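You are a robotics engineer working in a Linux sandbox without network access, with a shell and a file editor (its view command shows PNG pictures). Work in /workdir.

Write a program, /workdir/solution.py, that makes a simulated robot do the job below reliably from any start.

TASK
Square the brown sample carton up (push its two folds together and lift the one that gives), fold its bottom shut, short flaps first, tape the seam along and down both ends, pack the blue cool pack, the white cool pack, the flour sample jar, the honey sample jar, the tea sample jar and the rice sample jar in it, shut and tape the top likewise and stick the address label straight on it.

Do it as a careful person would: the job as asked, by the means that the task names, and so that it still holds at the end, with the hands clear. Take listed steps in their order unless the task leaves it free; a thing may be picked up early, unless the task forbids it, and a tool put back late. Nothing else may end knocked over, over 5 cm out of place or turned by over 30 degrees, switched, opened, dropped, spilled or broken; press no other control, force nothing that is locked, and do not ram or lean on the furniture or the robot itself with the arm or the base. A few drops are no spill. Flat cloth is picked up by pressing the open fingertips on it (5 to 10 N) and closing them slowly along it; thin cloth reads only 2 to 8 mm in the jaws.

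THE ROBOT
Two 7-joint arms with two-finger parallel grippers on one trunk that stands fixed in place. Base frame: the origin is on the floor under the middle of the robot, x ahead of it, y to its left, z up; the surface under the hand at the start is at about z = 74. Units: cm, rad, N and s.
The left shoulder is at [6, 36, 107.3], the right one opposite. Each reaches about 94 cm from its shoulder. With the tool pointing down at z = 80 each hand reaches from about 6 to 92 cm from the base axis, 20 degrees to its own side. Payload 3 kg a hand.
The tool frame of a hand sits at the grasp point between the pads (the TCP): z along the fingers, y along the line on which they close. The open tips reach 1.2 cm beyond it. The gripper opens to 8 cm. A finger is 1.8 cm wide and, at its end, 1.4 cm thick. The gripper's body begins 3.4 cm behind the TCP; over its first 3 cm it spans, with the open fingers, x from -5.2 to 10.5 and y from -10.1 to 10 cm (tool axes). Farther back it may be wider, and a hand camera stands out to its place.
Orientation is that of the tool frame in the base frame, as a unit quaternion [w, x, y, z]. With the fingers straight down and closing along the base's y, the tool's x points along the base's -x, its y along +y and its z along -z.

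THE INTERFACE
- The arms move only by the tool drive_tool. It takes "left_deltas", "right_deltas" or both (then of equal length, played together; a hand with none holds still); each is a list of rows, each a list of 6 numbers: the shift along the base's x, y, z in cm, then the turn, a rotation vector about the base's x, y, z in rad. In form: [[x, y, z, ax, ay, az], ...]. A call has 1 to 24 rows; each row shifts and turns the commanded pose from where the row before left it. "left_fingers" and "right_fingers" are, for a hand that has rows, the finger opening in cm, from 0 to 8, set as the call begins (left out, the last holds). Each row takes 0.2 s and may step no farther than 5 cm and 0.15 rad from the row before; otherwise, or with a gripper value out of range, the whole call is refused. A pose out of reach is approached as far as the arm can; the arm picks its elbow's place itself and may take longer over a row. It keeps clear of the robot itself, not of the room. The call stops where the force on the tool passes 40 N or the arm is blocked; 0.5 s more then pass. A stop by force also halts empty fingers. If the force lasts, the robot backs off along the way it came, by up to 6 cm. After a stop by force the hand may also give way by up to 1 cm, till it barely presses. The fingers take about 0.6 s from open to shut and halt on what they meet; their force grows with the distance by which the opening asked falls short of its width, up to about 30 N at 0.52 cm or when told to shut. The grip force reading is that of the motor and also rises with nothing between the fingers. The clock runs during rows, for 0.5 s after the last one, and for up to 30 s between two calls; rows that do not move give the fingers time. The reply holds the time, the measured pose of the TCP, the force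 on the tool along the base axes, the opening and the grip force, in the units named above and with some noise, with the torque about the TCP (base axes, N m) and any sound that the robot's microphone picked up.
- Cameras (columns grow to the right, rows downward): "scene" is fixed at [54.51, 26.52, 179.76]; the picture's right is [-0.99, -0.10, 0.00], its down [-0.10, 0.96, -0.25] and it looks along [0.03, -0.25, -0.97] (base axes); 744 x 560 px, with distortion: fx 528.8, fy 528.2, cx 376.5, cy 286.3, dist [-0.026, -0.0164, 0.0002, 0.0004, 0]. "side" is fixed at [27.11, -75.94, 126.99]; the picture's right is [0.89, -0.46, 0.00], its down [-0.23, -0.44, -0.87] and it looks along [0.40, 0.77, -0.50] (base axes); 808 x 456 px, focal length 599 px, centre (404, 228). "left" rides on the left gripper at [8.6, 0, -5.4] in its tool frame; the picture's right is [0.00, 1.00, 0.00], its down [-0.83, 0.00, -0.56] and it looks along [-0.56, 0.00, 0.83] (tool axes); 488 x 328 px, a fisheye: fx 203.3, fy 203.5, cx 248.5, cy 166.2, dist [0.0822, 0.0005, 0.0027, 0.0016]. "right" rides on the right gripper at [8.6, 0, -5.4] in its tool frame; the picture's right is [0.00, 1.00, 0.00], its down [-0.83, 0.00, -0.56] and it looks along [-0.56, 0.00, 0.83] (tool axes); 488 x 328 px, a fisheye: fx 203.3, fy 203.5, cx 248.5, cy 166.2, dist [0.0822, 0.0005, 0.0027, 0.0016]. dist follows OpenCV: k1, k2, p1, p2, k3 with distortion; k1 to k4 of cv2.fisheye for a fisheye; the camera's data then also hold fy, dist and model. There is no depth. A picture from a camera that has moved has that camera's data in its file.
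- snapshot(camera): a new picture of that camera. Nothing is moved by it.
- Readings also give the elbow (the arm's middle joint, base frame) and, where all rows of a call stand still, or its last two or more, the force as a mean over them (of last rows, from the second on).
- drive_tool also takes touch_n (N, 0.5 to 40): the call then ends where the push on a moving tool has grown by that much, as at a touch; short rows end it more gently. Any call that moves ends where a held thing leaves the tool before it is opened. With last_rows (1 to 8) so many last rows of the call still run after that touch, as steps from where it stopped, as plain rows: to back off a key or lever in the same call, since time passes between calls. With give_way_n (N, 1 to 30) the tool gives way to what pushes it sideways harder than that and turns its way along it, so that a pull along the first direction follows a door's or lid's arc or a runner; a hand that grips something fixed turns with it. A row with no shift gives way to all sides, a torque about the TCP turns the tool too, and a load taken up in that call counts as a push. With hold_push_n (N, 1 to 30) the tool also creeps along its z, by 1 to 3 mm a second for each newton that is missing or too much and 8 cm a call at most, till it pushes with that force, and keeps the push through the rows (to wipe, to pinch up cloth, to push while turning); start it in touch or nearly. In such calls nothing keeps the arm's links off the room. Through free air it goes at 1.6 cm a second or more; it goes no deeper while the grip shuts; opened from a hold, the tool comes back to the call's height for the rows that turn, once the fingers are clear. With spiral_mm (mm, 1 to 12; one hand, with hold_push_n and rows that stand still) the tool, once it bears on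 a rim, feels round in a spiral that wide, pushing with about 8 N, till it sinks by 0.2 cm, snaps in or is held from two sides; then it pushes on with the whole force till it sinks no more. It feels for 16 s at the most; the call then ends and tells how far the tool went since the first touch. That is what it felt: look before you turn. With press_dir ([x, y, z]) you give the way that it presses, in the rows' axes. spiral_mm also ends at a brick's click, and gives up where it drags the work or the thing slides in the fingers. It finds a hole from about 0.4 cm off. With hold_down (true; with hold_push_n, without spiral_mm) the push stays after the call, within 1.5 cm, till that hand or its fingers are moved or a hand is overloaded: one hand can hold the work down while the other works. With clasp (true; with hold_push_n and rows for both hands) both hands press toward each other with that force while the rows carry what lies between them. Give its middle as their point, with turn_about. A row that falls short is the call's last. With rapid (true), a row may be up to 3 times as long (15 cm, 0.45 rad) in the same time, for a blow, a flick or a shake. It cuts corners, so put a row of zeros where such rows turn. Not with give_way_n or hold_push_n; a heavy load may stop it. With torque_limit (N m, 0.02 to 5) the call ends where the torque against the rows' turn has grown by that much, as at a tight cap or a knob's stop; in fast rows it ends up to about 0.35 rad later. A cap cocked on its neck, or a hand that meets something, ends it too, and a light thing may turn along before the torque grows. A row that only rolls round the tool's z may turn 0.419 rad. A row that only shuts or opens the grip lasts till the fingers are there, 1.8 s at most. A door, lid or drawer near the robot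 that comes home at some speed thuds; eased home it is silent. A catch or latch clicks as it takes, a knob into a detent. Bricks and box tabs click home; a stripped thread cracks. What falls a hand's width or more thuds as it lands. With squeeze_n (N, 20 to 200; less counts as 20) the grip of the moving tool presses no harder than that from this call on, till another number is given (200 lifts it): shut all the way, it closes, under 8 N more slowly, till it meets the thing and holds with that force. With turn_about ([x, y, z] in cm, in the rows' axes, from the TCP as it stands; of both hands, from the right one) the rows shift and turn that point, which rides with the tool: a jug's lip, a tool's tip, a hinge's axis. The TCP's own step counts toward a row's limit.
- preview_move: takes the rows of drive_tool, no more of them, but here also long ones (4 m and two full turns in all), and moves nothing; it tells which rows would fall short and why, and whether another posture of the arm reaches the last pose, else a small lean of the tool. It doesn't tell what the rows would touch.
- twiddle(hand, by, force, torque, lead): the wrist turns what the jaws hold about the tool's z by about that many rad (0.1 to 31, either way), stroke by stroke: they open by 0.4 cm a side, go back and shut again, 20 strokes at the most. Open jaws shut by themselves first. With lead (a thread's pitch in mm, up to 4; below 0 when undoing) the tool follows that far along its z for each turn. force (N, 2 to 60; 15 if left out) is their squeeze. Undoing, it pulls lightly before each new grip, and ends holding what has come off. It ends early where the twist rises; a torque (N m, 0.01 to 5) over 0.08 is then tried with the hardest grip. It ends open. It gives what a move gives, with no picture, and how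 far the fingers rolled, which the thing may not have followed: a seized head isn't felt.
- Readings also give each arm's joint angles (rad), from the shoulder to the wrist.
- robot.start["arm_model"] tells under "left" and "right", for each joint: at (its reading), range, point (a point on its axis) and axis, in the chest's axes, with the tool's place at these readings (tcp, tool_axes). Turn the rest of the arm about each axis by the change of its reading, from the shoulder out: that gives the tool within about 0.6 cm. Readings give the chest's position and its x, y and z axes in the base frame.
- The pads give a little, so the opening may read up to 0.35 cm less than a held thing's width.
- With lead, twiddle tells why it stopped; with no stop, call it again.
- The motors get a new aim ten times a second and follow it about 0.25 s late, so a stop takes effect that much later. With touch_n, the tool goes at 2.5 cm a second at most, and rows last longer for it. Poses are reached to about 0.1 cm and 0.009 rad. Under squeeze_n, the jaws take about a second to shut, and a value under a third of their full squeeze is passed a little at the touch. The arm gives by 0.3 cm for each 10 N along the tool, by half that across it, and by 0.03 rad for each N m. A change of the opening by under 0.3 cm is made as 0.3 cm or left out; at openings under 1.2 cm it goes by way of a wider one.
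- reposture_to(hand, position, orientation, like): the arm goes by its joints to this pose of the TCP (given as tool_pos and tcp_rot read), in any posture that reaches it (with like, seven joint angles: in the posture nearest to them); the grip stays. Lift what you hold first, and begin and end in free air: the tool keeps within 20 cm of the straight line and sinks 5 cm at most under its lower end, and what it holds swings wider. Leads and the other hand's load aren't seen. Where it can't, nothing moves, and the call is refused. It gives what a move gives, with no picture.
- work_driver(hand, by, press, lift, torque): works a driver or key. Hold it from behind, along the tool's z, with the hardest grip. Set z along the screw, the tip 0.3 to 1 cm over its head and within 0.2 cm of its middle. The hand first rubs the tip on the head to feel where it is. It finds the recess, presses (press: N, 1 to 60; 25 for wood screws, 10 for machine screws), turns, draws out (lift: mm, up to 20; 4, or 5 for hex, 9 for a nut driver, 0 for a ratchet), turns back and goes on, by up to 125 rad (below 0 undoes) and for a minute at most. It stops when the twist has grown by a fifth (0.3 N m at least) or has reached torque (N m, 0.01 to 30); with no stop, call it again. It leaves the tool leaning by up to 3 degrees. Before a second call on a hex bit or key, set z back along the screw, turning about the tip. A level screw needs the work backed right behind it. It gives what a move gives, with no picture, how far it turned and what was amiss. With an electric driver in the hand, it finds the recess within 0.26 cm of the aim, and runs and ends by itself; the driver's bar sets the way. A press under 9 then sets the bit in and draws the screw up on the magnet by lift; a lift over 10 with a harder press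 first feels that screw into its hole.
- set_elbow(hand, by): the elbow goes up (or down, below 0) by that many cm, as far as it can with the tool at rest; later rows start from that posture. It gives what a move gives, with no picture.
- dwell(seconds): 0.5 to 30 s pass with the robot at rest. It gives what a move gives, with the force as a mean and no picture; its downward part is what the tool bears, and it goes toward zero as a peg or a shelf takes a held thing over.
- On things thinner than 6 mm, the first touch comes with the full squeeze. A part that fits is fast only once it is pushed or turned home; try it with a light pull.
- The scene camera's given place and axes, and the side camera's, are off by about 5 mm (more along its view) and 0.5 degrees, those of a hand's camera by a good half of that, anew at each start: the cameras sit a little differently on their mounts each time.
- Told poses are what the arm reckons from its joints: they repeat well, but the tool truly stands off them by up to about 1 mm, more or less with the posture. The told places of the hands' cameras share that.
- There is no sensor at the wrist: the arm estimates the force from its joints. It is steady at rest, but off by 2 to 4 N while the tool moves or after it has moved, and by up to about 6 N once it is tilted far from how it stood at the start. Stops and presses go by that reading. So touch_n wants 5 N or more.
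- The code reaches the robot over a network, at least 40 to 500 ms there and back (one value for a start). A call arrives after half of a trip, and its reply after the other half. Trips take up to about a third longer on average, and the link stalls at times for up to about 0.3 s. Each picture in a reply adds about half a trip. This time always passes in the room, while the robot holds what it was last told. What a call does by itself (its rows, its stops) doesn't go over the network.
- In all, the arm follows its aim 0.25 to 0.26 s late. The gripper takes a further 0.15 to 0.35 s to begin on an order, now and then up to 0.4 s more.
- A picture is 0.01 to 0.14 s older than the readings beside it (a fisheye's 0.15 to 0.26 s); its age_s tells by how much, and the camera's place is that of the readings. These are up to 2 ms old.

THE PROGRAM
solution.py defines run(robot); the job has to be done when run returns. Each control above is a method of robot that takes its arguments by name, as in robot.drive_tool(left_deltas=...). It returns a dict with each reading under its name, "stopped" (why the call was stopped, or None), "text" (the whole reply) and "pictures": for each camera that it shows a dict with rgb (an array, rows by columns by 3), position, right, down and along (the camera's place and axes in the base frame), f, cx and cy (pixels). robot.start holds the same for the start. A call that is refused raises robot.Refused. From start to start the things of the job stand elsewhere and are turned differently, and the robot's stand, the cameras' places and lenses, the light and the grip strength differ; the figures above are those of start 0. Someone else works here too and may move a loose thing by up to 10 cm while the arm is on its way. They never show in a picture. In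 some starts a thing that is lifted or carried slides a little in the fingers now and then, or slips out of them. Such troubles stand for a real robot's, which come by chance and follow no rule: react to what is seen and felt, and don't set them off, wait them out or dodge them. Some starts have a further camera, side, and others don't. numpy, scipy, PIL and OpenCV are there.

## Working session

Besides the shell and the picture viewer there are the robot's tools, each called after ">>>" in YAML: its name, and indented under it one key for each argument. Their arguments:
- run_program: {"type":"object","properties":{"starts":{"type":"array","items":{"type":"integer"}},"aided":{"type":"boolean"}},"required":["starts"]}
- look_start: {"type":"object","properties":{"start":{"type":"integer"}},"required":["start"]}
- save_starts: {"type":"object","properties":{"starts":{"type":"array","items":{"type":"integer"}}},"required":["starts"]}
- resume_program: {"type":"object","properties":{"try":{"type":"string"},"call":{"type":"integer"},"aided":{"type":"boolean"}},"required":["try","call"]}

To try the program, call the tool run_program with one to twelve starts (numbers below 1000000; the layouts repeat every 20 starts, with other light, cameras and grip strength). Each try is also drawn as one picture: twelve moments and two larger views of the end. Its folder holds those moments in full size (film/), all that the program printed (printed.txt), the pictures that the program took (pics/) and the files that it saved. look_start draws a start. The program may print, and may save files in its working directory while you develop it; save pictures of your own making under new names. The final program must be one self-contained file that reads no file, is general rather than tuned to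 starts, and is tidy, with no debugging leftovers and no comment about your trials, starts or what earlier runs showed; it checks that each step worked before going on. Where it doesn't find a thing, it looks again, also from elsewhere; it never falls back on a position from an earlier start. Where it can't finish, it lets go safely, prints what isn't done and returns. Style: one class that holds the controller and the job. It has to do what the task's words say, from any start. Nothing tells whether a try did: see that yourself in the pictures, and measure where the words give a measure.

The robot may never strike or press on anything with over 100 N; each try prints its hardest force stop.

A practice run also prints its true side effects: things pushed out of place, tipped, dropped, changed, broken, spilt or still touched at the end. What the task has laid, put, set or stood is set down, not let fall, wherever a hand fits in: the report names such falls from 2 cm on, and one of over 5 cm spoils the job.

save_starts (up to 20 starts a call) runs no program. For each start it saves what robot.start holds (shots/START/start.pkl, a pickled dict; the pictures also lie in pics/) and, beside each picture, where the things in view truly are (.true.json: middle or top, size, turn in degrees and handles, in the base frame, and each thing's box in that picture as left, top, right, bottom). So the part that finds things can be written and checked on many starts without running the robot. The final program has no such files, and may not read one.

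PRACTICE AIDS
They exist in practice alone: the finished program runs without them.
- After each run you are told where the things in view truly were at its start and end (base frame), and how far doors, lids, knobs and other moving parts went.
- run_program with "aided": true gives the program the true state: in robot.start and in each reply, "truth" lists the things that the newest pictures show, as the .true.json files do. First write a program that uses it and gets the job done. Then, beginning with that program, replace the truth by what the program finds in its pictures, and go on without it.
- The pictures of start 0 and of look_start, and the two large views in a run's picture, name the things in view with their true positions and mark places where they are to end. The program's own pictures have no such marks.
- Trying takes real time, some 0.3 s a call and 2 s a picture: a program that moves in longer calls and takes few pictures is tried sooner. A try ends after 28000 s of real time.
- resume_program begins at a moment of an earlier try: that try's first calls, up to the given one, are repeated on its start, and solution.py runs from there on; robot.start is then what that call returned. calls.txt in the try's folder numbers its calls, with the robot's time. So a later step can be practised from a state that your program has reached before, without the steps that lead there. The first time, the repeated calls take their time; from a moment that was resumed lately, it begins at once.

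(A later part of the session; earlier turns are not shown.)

```bash
cd /workdir/dev; sed -n 1,290p src/30_work.py
```

```text
    # ------------------------------------------------------------------ squaring up and turning over

    @staticmethod
    def stop_at(p, left, lean=6):
        """The pose in which the sides of the left fingers stand at a point of the left fold."""
        axes = leaning(left, lean, left)
        return p - axes @ vec(-.9, 0, 1.2), axes

    @staticmethod
    def lifter(p, left):
        """The pose in which the inner edge of the right hand's outer finger lies at a point of the right fold."""
        axes = leaning(-left, 7, np.cross(Z, left))
        return p - axes @ vec(0, -4, 1.2), axes

    @staticmethod
    def corner(angle, left):
        """From the left fold to the right one, with the tube opened by that angle."""
        return -(23.7 + 17 * cos(angle) + .4 * sin(angle)) * left + 17 * sin(angle) * Z

    def clear_fold(self):
        """Slides the flat carton to the right till there is room for the hand at its left fold. Tells its place."""
        for _ in range(3):
            x, y, yaw = self.find('flat carton', 'right', 112)
            left, bodies = heading(yaw + 90), self.obstacles(but='flat carton')
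            hand = self.underside(*self.stop_at(vec(x, y, TABLE + .4) + 22.6 * left, left), 4)
            shift = max((-gone * Y for gone in (0, *np.arange(3., 15))),
                        key=lambda shift: min(self.room(hand + shift, bodies), 1.2 + .6 * shift.any()) + shift[1] / 50
                        - .6 * shift.any())
            self.note('fold', self.room(hand, bodies), shift)
            if not shift.any():
                break
            self.go('right', (vec(x, y, 100), frame(-Z, -heading(yaw))))
            self.drag('right', vec(x, y, 75.1), shift, 8)
            self.places['flat carton'] = self.places['flat carton'] + shift
        return self.places['flat carton']

    def square_up(self):
        """Pushes the two folds together and lifts the right one, and takes the tube to the work place meanwhile."""
        self.middle = self.shape = None
        x, y, yaw = self.clear_fold()
        left = heading(yaw + 90)

        def squeeze():
            return (self.force('left') - self.force('right')) @ left / 2

        def hands(lean=6):
            return self.stop_at(near, left, lean), self.lifter(far, left)

        near, far = vec(x, y, TABLE + 22) + 22.6 * left, vec(x, y, TABLE + 22) - 22.7 * left
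        path = [hands()]
        near, far = near - 19 * Z, far - 19 * Z
        self.both(path + [hands()], grip={'left': 4, 'right': 8})
        near, far = near - 2.62 * Z, far - 2.15 * Z
        self.both([hands()], step=1)
        rest = squeeze()
        for step in [1.4] + [.1] * 16:
            near, far = near - step * left, far + step * left
            self.both([hands()] * 2, step=.3)
            if squeeze() - rest > 5:
                break
        else:
            raise Trouble('the two folds were not felt')
        far = far + 3 * Z + .15 * left
        self.both([hands()], step=.6)
        for _ in range(8):
            far = far + .2 * left
            self.both([hands()] * 2)
            if squeeze() - rest > 16:
                break
        self.middle, self.yaw = vec(min(self.work_place[0], self.back - 16), LANE - 6, TABLE), WORK
        start, end, path = near - .1 * left, self.at(12.5, 0, near[2]), []
        aside = start - left * max(start[1] - end[1], 0) / left[1]
        for angle in np.arange(20, 81, 2.5):
            slid, turned = np.interp(angle, [28, 45], [0, 1]), np.interp(angle, [42, 65], [0, 1])
            left = heading(90 + yaw * (1 - turned))
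            near = start + slid * (aside - start) + turned * (end - aside) + np.interp(angle, [20, 32], [0, 1.2]) * Z
            far = near + self.corner(angle, left)
            path.append(hands(np.interp(angle, [52, 76], [6, 28])))
        self.both(path, step=2)
        near, far = near - .4 * Z, near + self.corner(82, left) - Z
        self.both([hands(28)], step=.5)
        self.set_creases()
        self.shape = LONG + .2, 13.6, TABLE + 17.7
        self.check_carton()
        del self.places['flat carton']

    def set_creases(self):
        """Bends the tube past square by its upper right corner and holds it there, so that it comes to rest square."""
        def edge(pose):
            return pose[0] + pose[1] @ vec(0, -4, 1.2)

        def arc(start, end):
            return 17 * ((cos(start) - cos(end)) * Y + (sin(end) - sin(start)) * Z)

        if not self.press('right', -Z, 22, 3.5, rest=0 * Z):
            raise Trouble('the tube did not open')
        angle, base = 82., edge(self.pose('right'))[2] + .1 - 17 * sin(82)
        self.shift('left', Y, step=.25)
        self.go('left', (self.aim['left'][0] + 8 * Z, None), (self.aim['left'][0] + 16 * Y + 25 * Z, leaning(Y, 0, Y)))
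        for _ in range(20):
            ahead, outward = angle + (4 if angle < 126 else 2), sin(angle) * Z - cos(angle) * Y
            push = self.force('right') @ outward
            if angle < 100 and push < 5:
                raise Trouble('the tube fell shut again')
            ease = np.clip((push - np.interp(angle, [88, 100, 125], [22, 14, 6])) / 60, -.15, .3)
            self.go('right', (self.aim['right'][0] + arc(angle, ahead) + ease * outward, None), (None, None))
            angle = ahead
            if angle > 115:
                angle = 180 - np.degrees(np.arcsin(min(1, (edge(self.pose('right'))[2] - base + .35 * cos(angle)) / 17)))
            self.note('angle', angle)
            if angle > 134 or angle > 124 and self.force('right') @ (outward - Y) > 18:
                break
        self.wait(16)
        back = [(self.aim['right'][0] + arc(angle, to) + .6 * Z, None) for to in np.linspace(angle, 100, 7)]
        self.go('right', *back, (back[-1][0] + 6 * Z - 3 * Y, None), step=2)

    def roll_over(self, axis, half, centre, size, grasp, roll, to, yaw=0.):
        """Clasps the carton between the fingertips of both hands and sets it down turned by a right angle.

        It is clasped along the axis at the grasp point; size is its half length across that axis and its half height.
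        """
        def hands(point, gap, angle, swivel=0.):
            pair = []
            for outward in (axis, -axis):
                axes = rot(Z, swivel) @ rot(axis, angle) @ leaning(outward, 80, Z)
                pair.append((point + rot(Z, swivel) @ outward * gap - axes @ vec(.9, 0, 1.2), axes))
            return pair

        def squeeze():
            return (self.force('left') - self.force('right')) @ axis / 2

        high = vec(*grasp[:2], max(grasp[2] + 6, min(self.aim[hand][0][2] for hand in HANDS)))
        self.both([hands(high, half + 5, roll), hands(grasp, half + 3, roll)], grip={'left': 3, 'right': 3})
        rest, gap = squeeze(), half + .2
        self.both([hands(grasp, gap, roll)], step=.8)
        for _ in range(6):
            gap -= .22
            self.both([hands(grasp, gap, roll)] * 2)
            if squeeze() - rest > 6.5:
                break
        else:
            raise Trouble('the carton was not felt between the hands')
        path = []
        for part in np.linspace(0, 1, 10):
            middle = centre + part * (to - centre)
            middle[2] = TABLE + size[0] * sin(90 * part) + size[1] * cos(90 * part) + 1.2
            point = middle + rot(Z, yaw * part) @ rot(axis, 90 * part) @ (grasp - centre)
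            path.append(hands(point, gap, roll + 90 * part, yaw * part))
        self.both(path, step=2)
        point = point - 1.1 * Z
        self.both([hands(point, gap, roll + 90, yaw)] * 2, step=.4)
        self.both([hands(point, gap + 1, roll + 90, yaw), hands(point, gap + 4, roll + 90, yaw)], step=1)
        self.middle, self.yaw = to, self.yaw + yaw

    def stand_up(self):
        """Stands the tube on its top flaps."""
        self.roll_over(self.along, END, self.at(0, 0, TABLE + 8.85), (13.6, 8.85),
                       self.at(0, 3, TABLE + 15), -45, self.work_place, WORK - self.yaw)
        self.move(*[[(self.aim[hand][0] + 18 * Z, None)] for hand in HANDS])
        self.shape = LONG + .2, SHORT + .2, self.level + FLAP - .2

    def turn_upright(self):
        """Rolls the carton over an end onto its taped bottom."""
        if self.shape[0] > LONG:
            self.roll_over(self.across, SIDE, self.at(0, 0, TABLE + 9.45), (12.4, 9.45), self.at(-4, 0, 90), -45,
                           self.middle)
            self.shape = 9.45, SHORT + .2, TABLE + 24.8
        self.roll_over(self.across, SIDE, self.at(0, 0, TABLE + 12.4), (9.45, 12.4), self.at(.5, 0, 92.5), -90,
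                       self.middle)
        self.move(*[[(self.aim[hand][0] + 20 * Z, None)] for hand in HANDS])
        self.level = TOP_UP
        self.shape = LONG + .2, SHORT + .2, self.level + FLAP - .2

    def swivel(self, to, yaw):
        """Takes the open carton by a long flap and slides it to another place and heading."""
        def holding(height):
            return self.at(0, -SHORT, self.level + height), frame(-Z, -self.along)

        if np.linalg.norm(to - self.middle) < 2 and abs(yaw - self.yaw) < 3:
            return
        if 'left' not in self.held:
            self.retire('left')
        self.go('right', self.rise('right', self.level + 16), holding(16), width=5)
        self.go('right', holding(6.6), step=2)
        if not .1 < self.grip('right', 0) < .8:
            raise Trouble('the long flap is not in the fingers')
        start, first, path = self.middle, self.yaw, []
        for part in np.linspace(0, 1, 10):
            self.middle, self.yaw = start + part * (to - start), first + part * (yaw - first)
            path.append(holding(6.65))
        self.go('right', *path, turn=.08, step=1.5)
        self.grip('right', 5)
        self.go('right', holding(16))

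    # ------------------------------------------------------------------ folding

    def on_flap(self, hinge, outward, angle, radius, lean, camera, width=8.):
        """The pose in which the inner finger of an open hand lies on a flap that is folded in by that angle."""
        flap, normal = Z * cos(angle) - outward * sin(angle), outward * cos(angle) + Z * sin(angle)
        axes = leaning(outward, lean, camera)
        tip = hinge + radius * flap + normal * (CARD / 2 + .7 * abs(cos(lean + angle)))
        return tip - axes @ vec(0, -(width / 2 + .7) * np.sign(axes[:, 1] @ outward), 1.2), axes

    def fold_short_flaps(self, depth):
        """Bends both short flaps well past level, since they spring back."""
        def hands(angle, off=0., up=0.):
            lean = np.interp(angle, [45, 100, 150], [35, 15, 8])
            return [self.on_flap(self.at(end * (LONG + off), -2.7, self.level - .6 + up), end * self.along,
                                 angle, 4.2, lean, self.across) for end in (1, -1)]

        self.swivel(self.work_place, WORK)
        self.retire('left')
        self.both([hands(0, 8, 14), hands(0, 6), hands(0, 1.5)], grip={'left': 8, 'right': 8})
        self.shape = None
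        self.both([hands(angle) for angle in np.linspace(0, depth, 20)], step=1)
        self.wait(11)
        pushed = self.force('left') + self.force('right')
        self.both([hands(angle) for angle in np.linspace(depth, 60, 6)] + [hands(50, 5, 3), hands(50, 6, 14)], step=2)
        self.note('short', (pushed - self.force('left') - self.force('right')).round(1))
        if (pushed - self.force('left') - self.force('right'))[2] < 2:
            raise Trouble('the short flaps were not felt under the hands')

    def on_long_flap(self, side, along, angle, off=0., up=0., radius=5., lean=40.):
        hinge = self.at(along, side * (SHORT + off), self.level - .2 + up)
        return self.on_flap(hinge, side * self.across, angle, radius, lean, -self.along)

    def fold_long_flaps(self):
        """Folds both long flaps at once, so that their pushes cancel. They spring back part of the way."""
        def hands(angle, off=0., up=0.):
            return [self.on_long_flap(side, 0, angle, off, up) for side in (1, -1)]

        self.both([hands(0, 7, 14), hands(0, 5), hands(0, 1.5)], grip={'left': 8, 'right': 8})
        self.both([hands(angle) for angle in np.linspace(0, 94, 19)], step=1.2)
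        self.wait(3)
        self.both([hands(70), hands(50), hands(45, 2, 2), hands(45, 8, 10)], step=2)

    def trap_short_flaps(self):
        """Brings the near long flap over the short ones while the right hand holds these down.

        The contents keep them from being bent far enough to rest level. The left hand turns the flap by its end, since
        a push would slide the carton.
        """
        axes = leaning(-self.across, 14, self.across)

        def holder(across, height):
            return self.at(0, across, self.level + height) - axes @ vec(0, 0, 1.2), axes

        def pincher(angle, off=0., up=0.):
            turn = rot(self.along, angle)
            return self.at(10.5 + off, SHORT, self.level - .2 + up) + 6.8 * turn @ Z, turn @ leaning(self.along, 80, Z)

        self.retire('left')
        self.both([(pincher(0, 10, 10), holder(-1.2, 16)), (pincher(0, 5), holder(-1.2, 5))], grip={'left': 4, 'right': 8})
        self.both([(pincher(0, 3), holder(-2.2, 3.3)), (pincher(0), holder(-2.2, -.6))], step=1)
        if not .1 < self.grip('left', 0) < .8:
            raise Trouble('the long flap is not in the fingers')
        self.go('left', *[pincher(angle) for angle in np.linspace(4, 70, 18)])
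        self.go('right', holder(-2.6, 3), holder(-4, 10), holder(-4, 18))
        self.wait(8)
        self.go('left', *[pincher(angle) for angle in range(62, 37, -6)])
        self.grip('left', 2.5)
        self.go('left', pincher(38, 6), pincher(20, 10, 14), step=2)

    def fold_top_flaps(self):
        """Folds the near long flap on and holds the carton by it while the far one is folded."""
        def near(angle, off=0., up=0.):
            return self.on_long_flap(1, 0, angle, off, up)

        def far(angle, off=0., up=0.):
            return self.on_long_flap(-1, 0, angle, off, up, np.interp(angle, [45, 80], [7, 5]))

        self.both([(near(20, 7, 14), far(0, 7, 14)), (near(20, 4), far(0, 5)), (near(20), far(0, 2))],
                  grip={'left': 8, 'right': 8})
        rest = self.force('left')
        self.go('left', *[near(angle) for angle in range(25, 91, 5)], (None, None), step=1.2)
        if not self.press('left', -Z, 22, 2.5, rest=rest):
            raise Trouble('the near long flap is not under the left hand')
        self.go('right', *[far(angle) for angle in range(0, 96, 5)], step=1.2)
        self.wait(3)
        self.both([(near(*pose), far(*pose)) for pose in ((70,), (50,), (45, 2, 2), (45, 8, 10))], step=2)

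    def shut_bottom(self):
        self.attempt(self.fold_short_flaps, 150)
        self.attempt(self.swivel, self.tape_place, TAPE)
        self.attempt(self.fold_long_flaps)

    def shut_top(self):
        self.attempt(self.fold_short_flaps, 122)
        self.attempt(self.trap_short_flaps)
        self.attempt(self.swivel, self.tape_place, TAPE)
```

```bash
cd /workdir/dev; sed -n 291,511p src/30_work.py
```

```text
        self.attempt(self.fold_top_flaps)

    def hold_seam(self):
        """The left hand presses both long flaps down at the near end, a finger on each."""
        axes = leaning(-self.along, 9, -self.along)

        def holder(height):
            return self.at(-8.8, 0, self.level + height) - axes @ vec(.9, 0, 1.2), axes

        self.go('left', holder(12), holder(7), (None, None), width=6)
        rest = self.force('left')
        self.go('left', holder(.1), (None, None), step=.8)
        if not self.press('left', -Z, 19, 2.5, rest=rest):
            raise Trouble('the long flaps are not under the left hand')
        if self.pose('left')[0][2] > holder(1.2)[0][2]:
            raise Trouble('the long flaps do not lie flat')

    # ------------------------------------------------------------------ taping

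    @staticmethod
    def on_handle(place):
        """The pose in which the tape gun is held where it lies."""
        return placed(vec(-7.4, -2.83, 76.9), place), frame(-Z, -heading(place[2]))

    def handle_line(self):
        """The way that the held gun's handle runs and where it passes the pads, in the tool's axes, if it shows.

        The camera sees it from close by, so its width in the picture tells how far off it is.
        """
        picture = self.picture('right')
        p, axes = self.pose('right')
        eye = (np.asarray(picture['position']) - p) @ axes
        grid = np.dstack(np.broadcast_arrays(np.arange(2, 8.3, .25)[:, None], np.arange(-4, 4, .01), -1.7))
        rgb = self.colours(picture, grid @ axes.T + p)
        points = []
        for row, redness in zip(grid, ndimage.gaussian_filter1d(rgb @ (1, -2, 1) / rgb.sum(axis=2), 2)):
            middle = np.median(redness[360:440])
            runs = ndimage.label(redness > middle / 2)[0]
            if middle > .1 and runs[400]:
                ends = row[runs == runs[400]][[0, -1]]
                points.append(eye + (ends.mean(axis=0) - eye) * 2.2 / (ends[1, 1] - ends[0, 1] + 1e-6))
        if len(points) < 15:
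            return None
        points = np.array(points)
        slopes = [stats.theilslopes(points[:, k], points[:, 0])[0] for k in (1, 2)]
        way = vec(1, *slopes)
        return unit(way), np.median(points - points[:, :1] * way, axis=0)

    def gauge_gun(self):
        """Notes how the gun has turned and sunk in the fingers since it was taken. Tells whether it is fit for use."""
        line = self.handle_line()
        if line is None:
            return False
        turn, sunk = Rotation.align_vectors(line[:1], self.gun_taken[:1])[0], (line[1] - self.gun_taken[1])[2]
        self.note('gauge', np.degrees(turn.as_rotvec()), sunk)
        if abs(sunk) > 1.2:
            return False
        if np.degrees((turn * Rotation.from_matrix(self.gun_turn.T)).magnitude()) > 4 or abs(sunk - self.gun_sunk) > .5:
            self.gun_turn, self.gun_sunk = turn.as_matrix(), sunk
        return np.degrees(turn.magnitude()) < 10.5

    def with_gun(self, p, axes):
        """The pose that puts the gun where a hand that held it true would put it from this pose."""
        return p - self.gun_sunk * axes[:, 2], axes @ self.gun_turn.T

    def take_gun(self):
        """Lifts the tape gun from where it lies; if that is close to the carton, it is slid away first."""
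        place = self.find('tape gun', 'right', 100)
        if self.middle is not None and self.room(self.underside(*self.on_handle(place), 6), [self.carton_body(0)]) < 1.5:
            self.carry('right', place * (1, 1, 0), self.yaw + 270)
            self.drag('right', vec(*place[:2], 79.8), -12 * self.across, 1.5)
            place = self.find('tape gun', 'right', 100)
        p, axes = self.on_handle(place)
        self.go('right', (p + 20 * Z, axes), (p + 5 * Z, axes), width=6)
        if self.go('right', (p, axes), step=.5, touch_n=12) or not 1.8 < self.grip('right', 0) < 2.5:
            self.grip('right', 6)
            raise Trouble('the tape gun is not in the fingers')
        self.held['right'] = 'tape gun', p + .1 * Z, axes
        self.gun_taken, self.gun_turn, self.gun_sunk, self.gun_reach = self.handle_line(), np.eye(3), 0, 17.86
        if self.gun_taken is None:
            raise Trouble('the tape gun is not seen in the fingers')
        self.shift('right', 2.9 * Z, step=1)

    def lay_gun(self, place):
        if 'right' not in self.held:
            self.take_gun()
        else:
            self.go('right', self.gun_beside(90), self.gun_beside(0), step=3, turn=.1)
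        p, axes = self.on_handle(place)
        self.set_down('right', p + .1 * Z, axes)
        self.places['tape gun'] = place
        x, y, turn = self.find('tape gun', 'right', 100) - place
        if np.hypot(x, y) > 2.5 or cos(turn) < cos(15):
            raise Trouble('the tape gun does not lie where it was put')

    def gun_at(self, along, height, pitch):
        """The pose that puts the gun's roller there on the seam's plane, with the handle raised by that angle."""
        nose = cos(pitch) * self.along - sin(pitch) * Z
        back = sin(pitch) * self.along + cos(pitch) * Z
        return self.with_gun(self.at(along, 0, self.level + height) - self.gun_reach * nose + 3.08 * back,
                             frame(np.cross(back, nose), -nose))

    def gun_beside(self, roll):
        """The pose just over the table beside the carton in which the gun is rolled that far from lying to standing."""
        return self.with_gun(vec(self.middle[0] - 5, -53, 79.8 + .08 * roll), rot(self.along, roll) @ frame(-Z, -self.along))

    def roll_on(self, along, height, pitch, way, reach, rest):
        """Rolls to a place and pushes on from there till more tape is heard to take hold. Tells how far it pushed.

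        The gun gives in the fingers at little more than the push that the tape needs, and the push then fades.
        """
        start, axes = self.gun_at(along, height, pitch)
        self.heard = ''
        for gone in np.arange(0, reach, .2):
            self.go('right', (start + gone * way, axes), (None, None), (None, None), step=.4, turn=.06)
            if 'rip' in self.heard or (rest - self.force('right')) @ way > 8:
                break
        self.note('roll', height, round(gone, 1), self.heard, round((rest - self.force('right')) @ way, 1))
        return gone

    def hover(self, *spots):
        """Takes the roller through places off the carton. Gives the force that is then read."""
        self.go('right', *[self.gun_at(*spot) for spot in spots], (None, None), (None, None), step=.6, turn=.06)
        return self.force('right')

    def tape_seam(self):
        """Rolls the tape up the far end, along the seam and down the near end, and cuts it there."""
        self.retire('right')
        self.take_gun()
        self.go('right', self.gun_beside(0), self.gun_beside(90), step=2, turn=.1)
        self.hold_seam()
        p, axes = self.gun_at(6, 4, 86)
        self.go('right', (p - 18 * self.across, axes), self.gun_at(END + 4, 4, 86), step=3, turn=.1)
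        if not self.gauge_gun():
            raise Trouble('the tape gun has turned in the fingers')
        self.tape_far_end()
        self.gauge_gun()
        self.tape_top()
        self.gauge_gun()
        self.tape_near_end()
        self.shift('right', -18 * self.across + 6 * self.along)
        self.shift('left', 3 * Z, step=1.5)

    def tape_far_end(self):
        self.go('right', self.gun_at(END + 4, 4, 86), self.gun_at(END + 3.5, -4.5, 86), step=3, turn=.1)
        rest = self.hover((END + 2.4, -4.5, 86))
        wall = along = END + 2.2 - self.roll_on(END + 2.2, -4.5, 86, -self.along, 2.1, rest)
        for height in (-2.7, -1):
            along -= self.roll_on(along - .1, height, 86, -self.along, .7, rest) + .1
        self.hover((along, -.4, 86), (wall - .2, .9, 86), (wall - .4, 1.8, 86))

    def tape_top(self):
        rest = self.hover((END - .6, 1.7, 86))
        top = 1.25 - self.roll_on(END - .6, 1.5, 86, -Z, 1.7, rest)
        self.go('right', self.gun_at(END - .6, top, 86), self.gun_at(END - 3, top, 88), self.gun_at(END - 7.6, top, 88),
                step=.6)
        if 'rip' not in self.heard and not self.taped:
            raise Trouble('the tape has not taken hold')
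        self.taped = True
        self.hold_side()
        self.gun_reach += top - .87
        self.go('right', *[self.gun_at(*spot) for spot in ((0, .75, 70), (-6, .55, 52), (-END + .2, .4, 40))],
                step=1, turn=.06)
        self.note('rips top', self.heard.count('rip'), round(top, 1))
        self.hover((-END - 1.5, .4, 40), (-END - 2.7, .3, 40))

    def tape_near_end(self):
        """The lower the handle, the harder the roller can push; but near the robot the handle has to stay up."""
        pitch, along = np.interp(self.middle[0], [48.5, 55.5, 57], [38, 32, 25]), -END - 1.8
        rest = self.hover((-END - 2.7, -1, pitch), (-END - 2, -1, pitch))
        for height, handle, reach in ((-1, pitch, 2.1), (-2.8, pitch, .9), (-4.6, 40, .7)):
            along += self.roll_on(along, height, handle, self.along, reach, rest)
        for pitch in range(44, 63, 3):
            self.heard = ''
            self.go('right', self.gun_at(along, -4.6, pitch), turn=.04)
            if 'snap' in self.heard:
                break
        else:
            raise Trouble('the tape was not cut')
        self.go('right', self.gun_at(-END - 4, -4.4, pitch), self.gun_at(-END - 4.4, 5, 70), step=1.5, turn=.08)

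    def hold_side(self):
        """The tape now holds the flaps; the left hand makes way for the gun and holds the carton by its edge."""
        axes = leaning(self.across, 12, self.across)

        def holder(along, across, height):
            return self.at(along, across, self.level + height) - axes @ vec(.9, 0, 1.2), axes

        self.shift('left', 2 * Z, step=.7)
        self.go('left', (self.aim['left'][0] + 6 * self.across, None), holder(-7, 11, 2), holder(0, 8.3, 2),
                holder(0, 8.3, .5), (None, None), width=8, step=3)
        if not self.press('left', -Z, 15, 2.2):
            raise Trouble('the carton is not under the left hand')

    def bare_stretches(self, pictures):
        """The stretches of the seam that show no tape in the pictures from before and behind. Tape is redder than card."""
        along, across = np.meshgrid(np.arange(-1, 1, .2), np.arange(-7, 7, .2))
        bare = []
        for picture, end, name in zip(pictures, (-1, 1), ('near', 'far')):
            for run in (1.5, 4.5, 7.5, 10.5, END + 1.7, END + 3):
                points = (self.at(0, 0, self.level) + end * np.minimum(run + along, END)[..., None] * self.along
                          + across[..., None] * self.across - np.maximum(run + along - END, 0)[..., None] * Z)
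                rgb = self.colours(picture, points)
                redness = (rgb[..., 0] - rgb[..., 1]) / rgb.sum(axis=2)
                ratio = np.median(redness[np.abs(across) < 1.2]) / np.median(redness[np.abs(across) > 4])
                self.note('strip', name, round(run, 1), round(ratio, 2))
                if not ratio > 1.13:
                    bare.append(f'the {name} ' + ('end' if run > END else 'half'))
        return sorted(set(bare))

    def tape(self, gun_place):
        """Tapes the shut face and lays the gun down; again, if the strip then shows a gap."""
        self.taped = False
        for _ in range(3):
            self.attempt(self.tape_seam)
            self.attempt(self.lay_gun, gun_place)
            self.shape = END, SIDE, self.level
            bare = self.bare_stretches(self.attempt(self.check_carton))
            if not bare:
                return
        raise Stuck('no tape is seen on ' + ' and '.join(bare))
```

```bash
cd /workdir/dev; cat src/40_pack.py src/50_label.py src/60_job.py
```

```text
    # ------------------------------------------------------------------ packing

    def carton_body(self, margin):
        return placed(block(LONG + margin, SHORT + margin, TABLE, 93), vec(*self.middle[:2], self.yaw))

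    def obstacles(self, but, margin=1.2):
        """The corners of the wall, of all that stands on the table and of the carton with a margin round it."""
        bodies = [block(120, 5, TABLE, 200) + (self.wall + 4.5) * Y]
        bodies += [placed(BODIES[name], place) for name, place in self.places.items() if name != but]
        return bodies if self.middle is None else bodies + [self.carton_body(margin)]

    @staticmethod
    def room(points, bodies):
        """How far points stay, sideways, from the bodies that reach up to them."""
        least = 20.
        for body in bodies:
            outline = cv2.convexHull(body[:, :2].astype(np.float32))
            for x, y, _ in points[points[:, 2] < body[:, 2].max() + .5]:
                least = min(least, -cv2.pointPolygonTest(outline, (x, y), True))
        return least

    @staticmethod
    def underside(p, axes, width):
        """Points on the fingers, on the underside of the hand and round the wrist."""
        fingers = [(x, side * (width / 2 + out), z) for x in (-1, 1) for side in (-1, 1)
                   for out, z in ((0, 1.2), (1.4, 1.2), (1.9, -1), (2.6, -2.5))]
        return np.vstack([fingers, PALM, WRIST]) @ axes.T + p

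    @staticmethod
    def spins(x, y):
        """The headings of the camera that the left wrist allows over a place."""
        return bearing(vec(x - 6, y - 36)) + np.arange(-10, 286, 5.)

    def best_grasp(self, name, place, spin, pitch):
        """The grasp with the most room round the hand: its merit, its place, the camera's heading and the opening."""
        x, y, long_way = place
        ways, bodies, tilt, options = self.spins(x, y), self.obstacles(but=name), self.fallen.get(name), []
        if 'pack' in name or tilt == 90:
            ways = [way for way in long_way + np.arange(-720, 721, 180) if ways[0] <= way <= ways[-1]]
        for way in ways:
            p = vec(x, y, 76.4 if tilt else 77.8) if 'jar' in name else vec(x, y, 77.8 if tilt else 76.1) + .9 * heading(way)
            awkward = .3 * (1 - cos(way - long_way)) if tilt == 90 and 'jar' in name else abs(way - spin) / 900
            for width in (7.4, 6.4):
                room = self.room(self.underside(p, leaning(heading(way), pitch, heading(way)), width), bodies)
                options.append((min(room, 1.6) + .3 * (width - 7.4) - awkward, p, way, width))
        return max(options, key=lambda option: option[0])

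    def best_drag(self, name, spin, pitch):
        """The shift of a pack, and the camera's heading for it, that makes the most room for a grasp."""
        place, bodies, options = self.places[name], self.obstacles(but=name), []
        outline = placed(vec(*[(x, y, TABLE) for x in np.linspace(-4.25, 4.25, 5) for y in (-2.5, 0, 2.5)]), place)
        hands = {way: self.underside(vec(*place[:2], 77.6), frame(-Z, heading(way)), 1.5)
                 for way in self.spins(*place[:2])[::3]}
        for shift in (length * heading(angle) for length in (2, 4, 6, 8) for angle in range(0, 360, 20)):
            x, y, _ = place + shift
            if self.edge + 4 < x < 80:
                free = {way: min(self.room(hand + part * shift, bodies) for part in (0, .5, 1))
                        for way, hand in hands.items()}
                way = max(free, key=free.get)
                room = min(free[way], *(self.room(outline + part * shift, bodies) + 1 for part in (.5, 1)),
                           self.best_grasp(name, place + shift, spin, pitch)[0])
                options.append((room - np.linalg.norm(shift) / 40, shift, way))
        return max(options, key=lambda option: option[0])

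    def drag(self, hand, top, shift, width):
        """Slides a flat thing along the table under the fingertips."""
        self.go(hand, (top + 8 * Z, None), (top + 2 * Z, None), (None, None), width=width)
        rest = self.force(hand)
        self.go(hand, (top + 1.4 * Z, None), (None, None), step=.5)
        if not self.press(hand, -Z, 10, 1, stiffness=130, rest=rest):
            raise Trouble('there is nothing to slide under the fingers')
        self.shift(hand, shift, step=.8)
        self.shift(hand, 8 * Z, step=2)

    def pick(self, name, spin, pitch):
        """Takes a jar or a pack with the left hand."""
        drags, missed = 0, False
        for _ in range(8):
            _, planned, first, width = self.best_grasp(name, self.places[name], spin, pitch)
            self.carry('left', planned, first, pitch)
            self.go('left', (vec(*planned[:2], 95), None), (None, None), (None, None), width=8)
            chart = self.look('left')
            for other, *_ in PACKING:
                if other != name and other in self.places:
                    self.spot(other, chart, near=not missed)
            if not self.spot(name, chart):
                self.fallen.setdefault(name, 0)
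                self.find(name, 'left', 108)
                continue
            room, p, way, width = self.best_grasp(name, self.places[name], spin, pitch)
            self.note('grasp', room, p, way, width)
            if room < .7 and self.make_way(name):
                continue
            if room < .7 and 'pack' in name and drags < 2 and not self.fallen.get(name):
                drags += 1
                _, shift, way = self.best_drag(name, spin, pitch)
                self.carry('left', self.places[name] * (1, 1, 0), way)
                self.drag('left', vec(*self.places[name][:2], 76.4), shift, 1.5)
                self.places[name] = self.places[name] + shift
            elif np.linalg.norm(p - planned) < 4:
                if abs(way - first) > 20:
                    self.carry('left', p, way, pitch)
                axes = leaning(heading(way), pitch, heading(way))
                self.go('left', (vec(*p[:2], 95), axes), (p + 5.5 * Z, None), width=width)
                landed = self.go('left', (p, None), step=.5, touch_n=10)
                thickness = 4.4 if 'jar' in name else 2.35 if self.fallen.get(name) else 4.95
                if not landed and abs(self.grip('left', 0) - thickness) < .35:
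                    self.held['left'] = name, p, axes
                    self.shift('left', 3 * Z, step=1.5)
                    return
                self.grip('left', width)
                self.fallen.setdefault(name, 0)
                missed = True
        raise Trouble(f'the {name} was not grasped')

    def tip(self, name):
        """Sets the held jar on its rim where there is room, so that it tips on by a right angle as it is let go."""
        def pose(x, y, way):
            return vec(x, y, 77.1), leaning(-heading(way), 58, heading(way))

        def merit(place):
            p, axes = pose(*place)
            points = np.vstack([self.underside(p, axes, 7.4), placed(drum(4, TABLE, TABLE)[::6], place)])
            return min(self.room(points, bodies), 3) - np.linalg.norm(p - self.aim['left'][0]) / 40

        bodies = self.obstacles(but=name)
        place = max((vec(6, 36, way + turn) + reach * heading(way) for reach in range(42, 57, 2) for way in range(-48, 1, 4)
                     for turn in (90, 120, 150, 180) if 6 + reach * cos(way) > self.edge + 7), key=merit)
        p, axes = pose(*place)
        self.carry('left', p * (1, 1, 0), place[2])
        self.go('left', (p + 18 * Z, axes), (p + 2.5 * Z, axes), step=3)
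        self.go('left', (p - .6 * Z, axes), step=.3, touch_n=8)
        self.grip('left', 7.4)
        del self.held['left']
        self.places[name] = place
        self.go('left', (p - 3 * axes[:, 2] + 2 * Z, None), (p + 18 * Z, None), (p + 29 * Z, frame(-Z, heading(place[2]))))
        self.find(name, 'left', 104)

    def look_inside(self):
        """Looks into the open carton. Tells whether a thing lies in it that did not at the last such find."""
        picture = self.view('left', *self.at(0, 4.6, 108), spin=0)
        along, across = (grid[..., None] for grid in np.meshgrid(np.arange(-12, 12.1, .25), np.arange(-8.5, 8.6, .25)))
        rgb = cv2.GaussianBlur(self.colours(picture, self.at(0, 0, 77.5) + along * self.along + across * self.across), (0, 0), 1)
        floor = np.log(rgb / np.median(rgb, axis=(0, 1)))
        area = np.inf
        if self.floor is not None:
            change = floor - self.floor
            change = np.linalg.norm(change - .6 * change.mean(axis=2, keepdims=True), axis=2)
            area = ndimage.binary_opening(change > .22, np.ones((6, 6))).sum() / 16
        self.note('inside', round(area, 1))
        if area > 11:
            self.floor = floor
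        return area > 11

    def make_way(self, name):
        """Slides the carton to the right if a thing lies close to its left. Tells whether it did."""
        x, y, _ = self.places[name]
        if self.room(vec((x, y, TABLE)), [self.carton_body(0)]) > 12 or not y > self.middle[1] > LANE - 8:
            return False
        self.swivel(self.work_place - 16 * Y, WORK)
        self.retire('right')
        return True

    def retrieve(self, name):
        """Finds a thing that has slipped. Tells whether it lies outside the carton."""
        if self.room(vec((*self.places[name][:2], TABLE)), [self.carton_body(0)]) < 8 and self.look_inside():
            return False
        self.make_way(name)
        self.find(name, 'left', 108)
        self.make_way(name)
        return True

    def inside(self, lane, along, z, entering=False):
        """The pose of the left hand in a lane of the carton.

        The hand only just fits in. It leans away from the robot, which keeps the wrist off the flaps.
        """
        camera, lateral = heading(self.yaw - 90 * lane), (3.7 if lane > 0 else -2.4) - .7 * lane * entering
        lean = rot(self.across, np.interp(along, [1.8, 2.5], [0, -10]))
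        return self.at(along, lateral, z), lean @ leaning(camera, 6 * lane, camera)

    def stow(self, name, lane, spot, rim):
        """Sets a thing down at a spot in a lane of the carton, and shoves it on till its rim stands as given."""
        spin, pitch = WORK - 90 * lane, 6 * lane
        if name in self.fallen and not self.retrieve(name):
            del self.places[name]
            self.swivel(self.work_place, WORK)
            self.retire('right')
            return
        self.pick(name, spin, min(pitch, 0))
        for _ in range(4):
            if 'jar' in name and self.fallen.get(name):
                self.tip(name)
                self.pick(name, spin, min(pitch, 0))
        width, beside = self.width('left'), vec(self.work_place[0], LANE + LONG + 14, LOW)
        low = 78.75 if 'jar' in name or self.fallen.get(name) else 77.3
        p, axes = self.rise('left', LOW)
        corner = vec(p[0], max(p[1], beside[1]), LOW)
        if min(self.room(self.underside(q, axes, 5), [self.carton_body(0)]) for q in np.linspace(p, corner, 12)) > 0:
            self.go('left', (p, None), (corner, None), (beside, None))
        self.carry('left', beside, spin, pitch, LOW if np.linalg.norm(self.aim['left'][0] - beside) < 1 else HIGH)
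        self.swivel(self.work_place, WORK)
        self.retire('right')
        self.go('left', self.rise('left', 100), self.inside(lane, 0, 100, True))
        self.go('left', (None, None), (None, None))
        if self.go('left', self.inside(lane, 0, 86, True), self.inside(lane, 0, 84), (None, None), step=1, touch_n=14):
            raise Trouble('the hand does not fit into the carton')
        stacked = self.go('left', self.inside(lane, spot, low + 2), self.inside(lane, spot, low + .5), step=.5, touch_n=10)
        if not stacked:
            self.go('left', self.inside(lane, spot, low), step=.5)
        self.grip('left', width + 1.1)
        del self.held['left']
        self.places[name], self.fallen[name] = vec(*self.middle[:2], 0), 0
        self.go('left', self.inside(lane, spot, 84 if stacked else 81.5), step=2)
        if rim and not stacked:
            self.shove(lane, rim, min(low, 78.1))
        self.go('left', self.inside(lane, 0, 84), self.inside(lane, 0, 86, True), self.inside(lane, 0, 100, True), step=3)
        if not self.look_inside():
            raise Trouble(f'the {name} is not seen in the carton')
        del self.places[name]

    def shove(self, lane, rim, z):
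        """Pushes a thing toward an end of the carton: with the shut fingers, then by opening them."""
        behind, opening = -1.75 if rim > 0 else 2.5, float(np.clip(2 * (abs(rim) - 2.6), 0, 8))
        self.go('left', self.inside(lane, 0, 81.5), self.inside(lane, behind, 81.5), (None, None), width=0, step=1)
        blocked = self.go('left', self.inside(lane, behind, z), self.inside(lane, rim - np.sign(rim) * (opening / 2 + 1.4), z),
                          step=.5, touch_n=12)
        self.note('shove', blocked)
        if opening and not blocked:
            self.grip('left', opening)
            self.go('left', self.inside(lane, 0, z), (None, None), width=opening - 1.5)
        self.go('left', (self.aim['left'][0] + 3 * Z, None), self.inside(lane, 0, 82), step=2)

    def ready_to_pack(self):
        self.swivel(self.work_place, WORK)
        self.check_carton()
        self.look_inside()
    # ------------------------------------------------------------------ labelling

    def take_label(self):
        """Lifts the label's free end on a finger, pinches it and peels it off the feeder.

        The hand's camera is on the side that keeps the elbow off the wall.
        """
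        self.retire(*HANDS)
        x, y, _ = self.find('label', 'left', 102)
        seen = [self.places['label'] for spin in (0, 180)
                if self.spot('label', self.chart(self.view('left', x - 3 * cos(spin), y, 102, spin)), near=True)]
        x, y, yaw = np.mean(seen or [self.places['label']], axis=0)
        self.note('spot', 'label', 1, vec(x, y, yaw), None)
        way, side = heading(yaw), 1 if yaw > bearing(vec(x - 6, y - 36)) else -1
        axes = leaning(-way, 52, heading(yaw + 90 * side))
        fingers = axes[:, 2]
        p = vec(x, y, 81.5) - 3.25 * way - 1.2 * fingers
        self.carry('left', p, 180 - 90 * side)
        self.swing('left', p - 5 * fingers + 12 * Z, axes, like=[0, .5, .4 * side, 2.3, -2.3 * side, .7, side])
        self.go('left', (p - 5 * fingers, axes), (p - 3 * fingers, axes), width=4)
        self.go('left', (p, axes), (p + 1.4 * Z, axes), step=.7)
        self.grip('left', 0)
        self.held['left'], self.label_side = ('label', p, axes), side
        self.shift('left', 2 * Z - way, step=.4)
        self.shift('left', 15 * Z - 5 * way, step=1)
        if self.spot('label', self.chart(self.view('left', x - 12, y, 110, 180 - 90 * side)), near=True):
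            del self.held['left']
            raise Trouble('the label is still on the feeder')

    def lay_label(self):
        """Sets the label's far end on the carton, where the right hand presses it on; then the left draws off it."""
        def holding(along, height):
            return self.at(along, 4, self.level + height) - 1.2 * axes[:, 2], axes

        def pressing(height):
            return self.at(4.3, 4, self.level + 1.4 + height), leaning(self.along, 22, self.along)

        if not self.label_side:
            self.take_label()
        elif 'left' not in self.held:
            with suppress(Trouble):
                return self.see_label()
        axes = leaning(-self.along, 45, self.label_side * self.across)
        self.grip('left', 0)
        self.retire(*HANDS)
        self.swing('left', *holding(-.1, 16), like=[-.6, .4, 0, 2, -1.2, .8, -1.4 + 1.57 * self.label_side])
        self.carry('right', pressing(0)[0] + 12 * self.along, self.yaw + 360)
        self.go('left', holding(-.1, 9), step=3)
        self.held.pop('left', None)
        self.go('left', holding(-.6, 7.5), holding(-2.2, 6), holding(-3.1, 4.5), holding(-3.6, 3.2), holding(-3.8, 2.6),
                step=.4)
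        self.go('right', (pressing(8)[0] + 4 * self.along, pressing(8)[1]), pressing(2), (None, None), width=0, step=2)
        rest = self.force('right')
        self.go('right', pressing(.3), (None, None), step=.4)
        self.press('right', -Z, 10, 1.2, rest=rest)
        self.grip('left', 1.5)
        self.go('left', holding(-6.8, 4), step=.3)
        self.go('left', holding(-8, 6), (holding(-8, 6)[0] + 15 * self.across, None), roughly=True)
        self.go('right', pressing(2), step=.5)
        self.retire('right')
        self.see_label()

    def see_label(self):
        """Notes the place and heading of the label on the carton."""
        guesses = [vec(*self.at(along, across, 0)[:2], self.yaw) for along in (-3, 0, 3) for across in (0, 2, 4)]
        fits = []
        for chart in map(self.chart, self.check_carton()):
            like = (1 - np.maximum(self.likeness(chart, 'brown'), self.likeness(chart, 'orange'))) * chart['seen']
            fits.append(self.fit(chart, [(like, block(5.7, 3.8, self.level, self.level))], guesses))
        score, (x, y, yaw) = (np.mean(values, axis=0) for values in zip(*fits))
        self.note('label', round(score, 2), vec((vec(x, y, 0) - self.middle) @ self.along, (vec(x, y, 0) - self.middle) @ self.across, yaw - self.yaw))
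        if score < .35:
            raise Trouble('the label is not seen on the carton')
        self.label = vec(x, y, yaw)

    def rub_label(self):
        """Presses the label on with the fingertips, spot by spot; a stroke would drag the carton along."""
        axes = frame(-Z, -heading(self.label[2]))

        def dab(along, height):
            return placed(vec(along, 0, self.level + 1.2 + height), self.label), axes

        self.go('left', dab(0, 8), dab(0, 1), (None, None), width=1)
        rest = self.force('left')
        self.go('left', dab(0, .1), (None, None), step=.5)
        if not self.press('left', -Z, 12, 1.2, rest=rest):
            raise Trouble('the label is not under the fingers')
        depth = self.aim['left'][0][2] - dab(0, 0)[0][2]
        heights = 1, 1, *np.linspace(.3, depth, 7), depth, depth, .3, 1
        for width in (1, 4.4):
            self.go('left', dab(0, 1), (None, None), width=width)
            self.go('left', *[dab(along, height) for along in (2.2, 4.4, 0, -2.2, -4.4) for height in heights])
        self.see_label()
        if abs(self.label[2] - self.yaw) > 6:
            raise Stuck('the label is askew')

    # ------------------------------------------------------------------ the job

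    def attempt(self, step, *args):
        """Does a step. After a mishap the hands let go, the carton is looked at and the step is begun anew."""
        mishaps = []
        for _ in range(6):
            try:
                if mishaps:
                    self.let_go()
                    if self.shape:
                        self.check_carton()
                return step(*args)
            except Trouble as trouble:
                print('Mishap:', trouble)
                mishaps.append(trouble)
        raise Stuck(mishaps[-1])

    def steps(self):
        """The steps of the job in their order, each with its name."""
        return [
            ('find the things', self.survey),
            ('make room', lambda: self.lay_gun(self.gun_park)),
            ('square the carton up', self.square_up),
            ('stand it on its top', self.stand_up),
            ('check that it stands square', self.check_carton),
            ('fold the bottom shut', self.shut_bottom),
            ('tape the bottom', lambda: self.tape(self.gun_park)),
            ('turn the carton upright', self.turn_upright),
            ('set it ready for packing', self.ready_to_pack),
            *[('pack the ' + spot[0], lambda spot=spot: self.stow(*spot)) for spot in PACKING],
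            ('fold the top shut', self.shut_top),
            ('tape the top', lambda: self.tape(self.gun_home)),
            ('lay the label on', self.lay_label),
            ('press the label on straight', self.rub_label),
        ]

    def give_up(self):
        """Lets go, and puts the tape gun back if there is room for it."""
        with suppress(Stuck):
            self.attempt(self.let_go)
            if self.gun_home is not None and np.linalg.norm((self.places['tape gun'] - self.gun_home)[:2]) > 2:
                if self.room(placed(GUN, self.gun_home), self.obstacles(but='tape gun')) > 1:
                    self.attempt(self.lay_gun, self.gun_home)
                    self.attempt(self.retire, 'right')

    def run(self):
        steps = self.steps()
        try:
            while steps:
                self.attempt(steps[0][1])
                del steps[0]
            print('The carton is packed, taped and labelled.')
        except Stuck as reason:
            self.give_up()
            print(f'Given up, since {reason}. Not done:', '; '.join(name for name, _ in steps))
```

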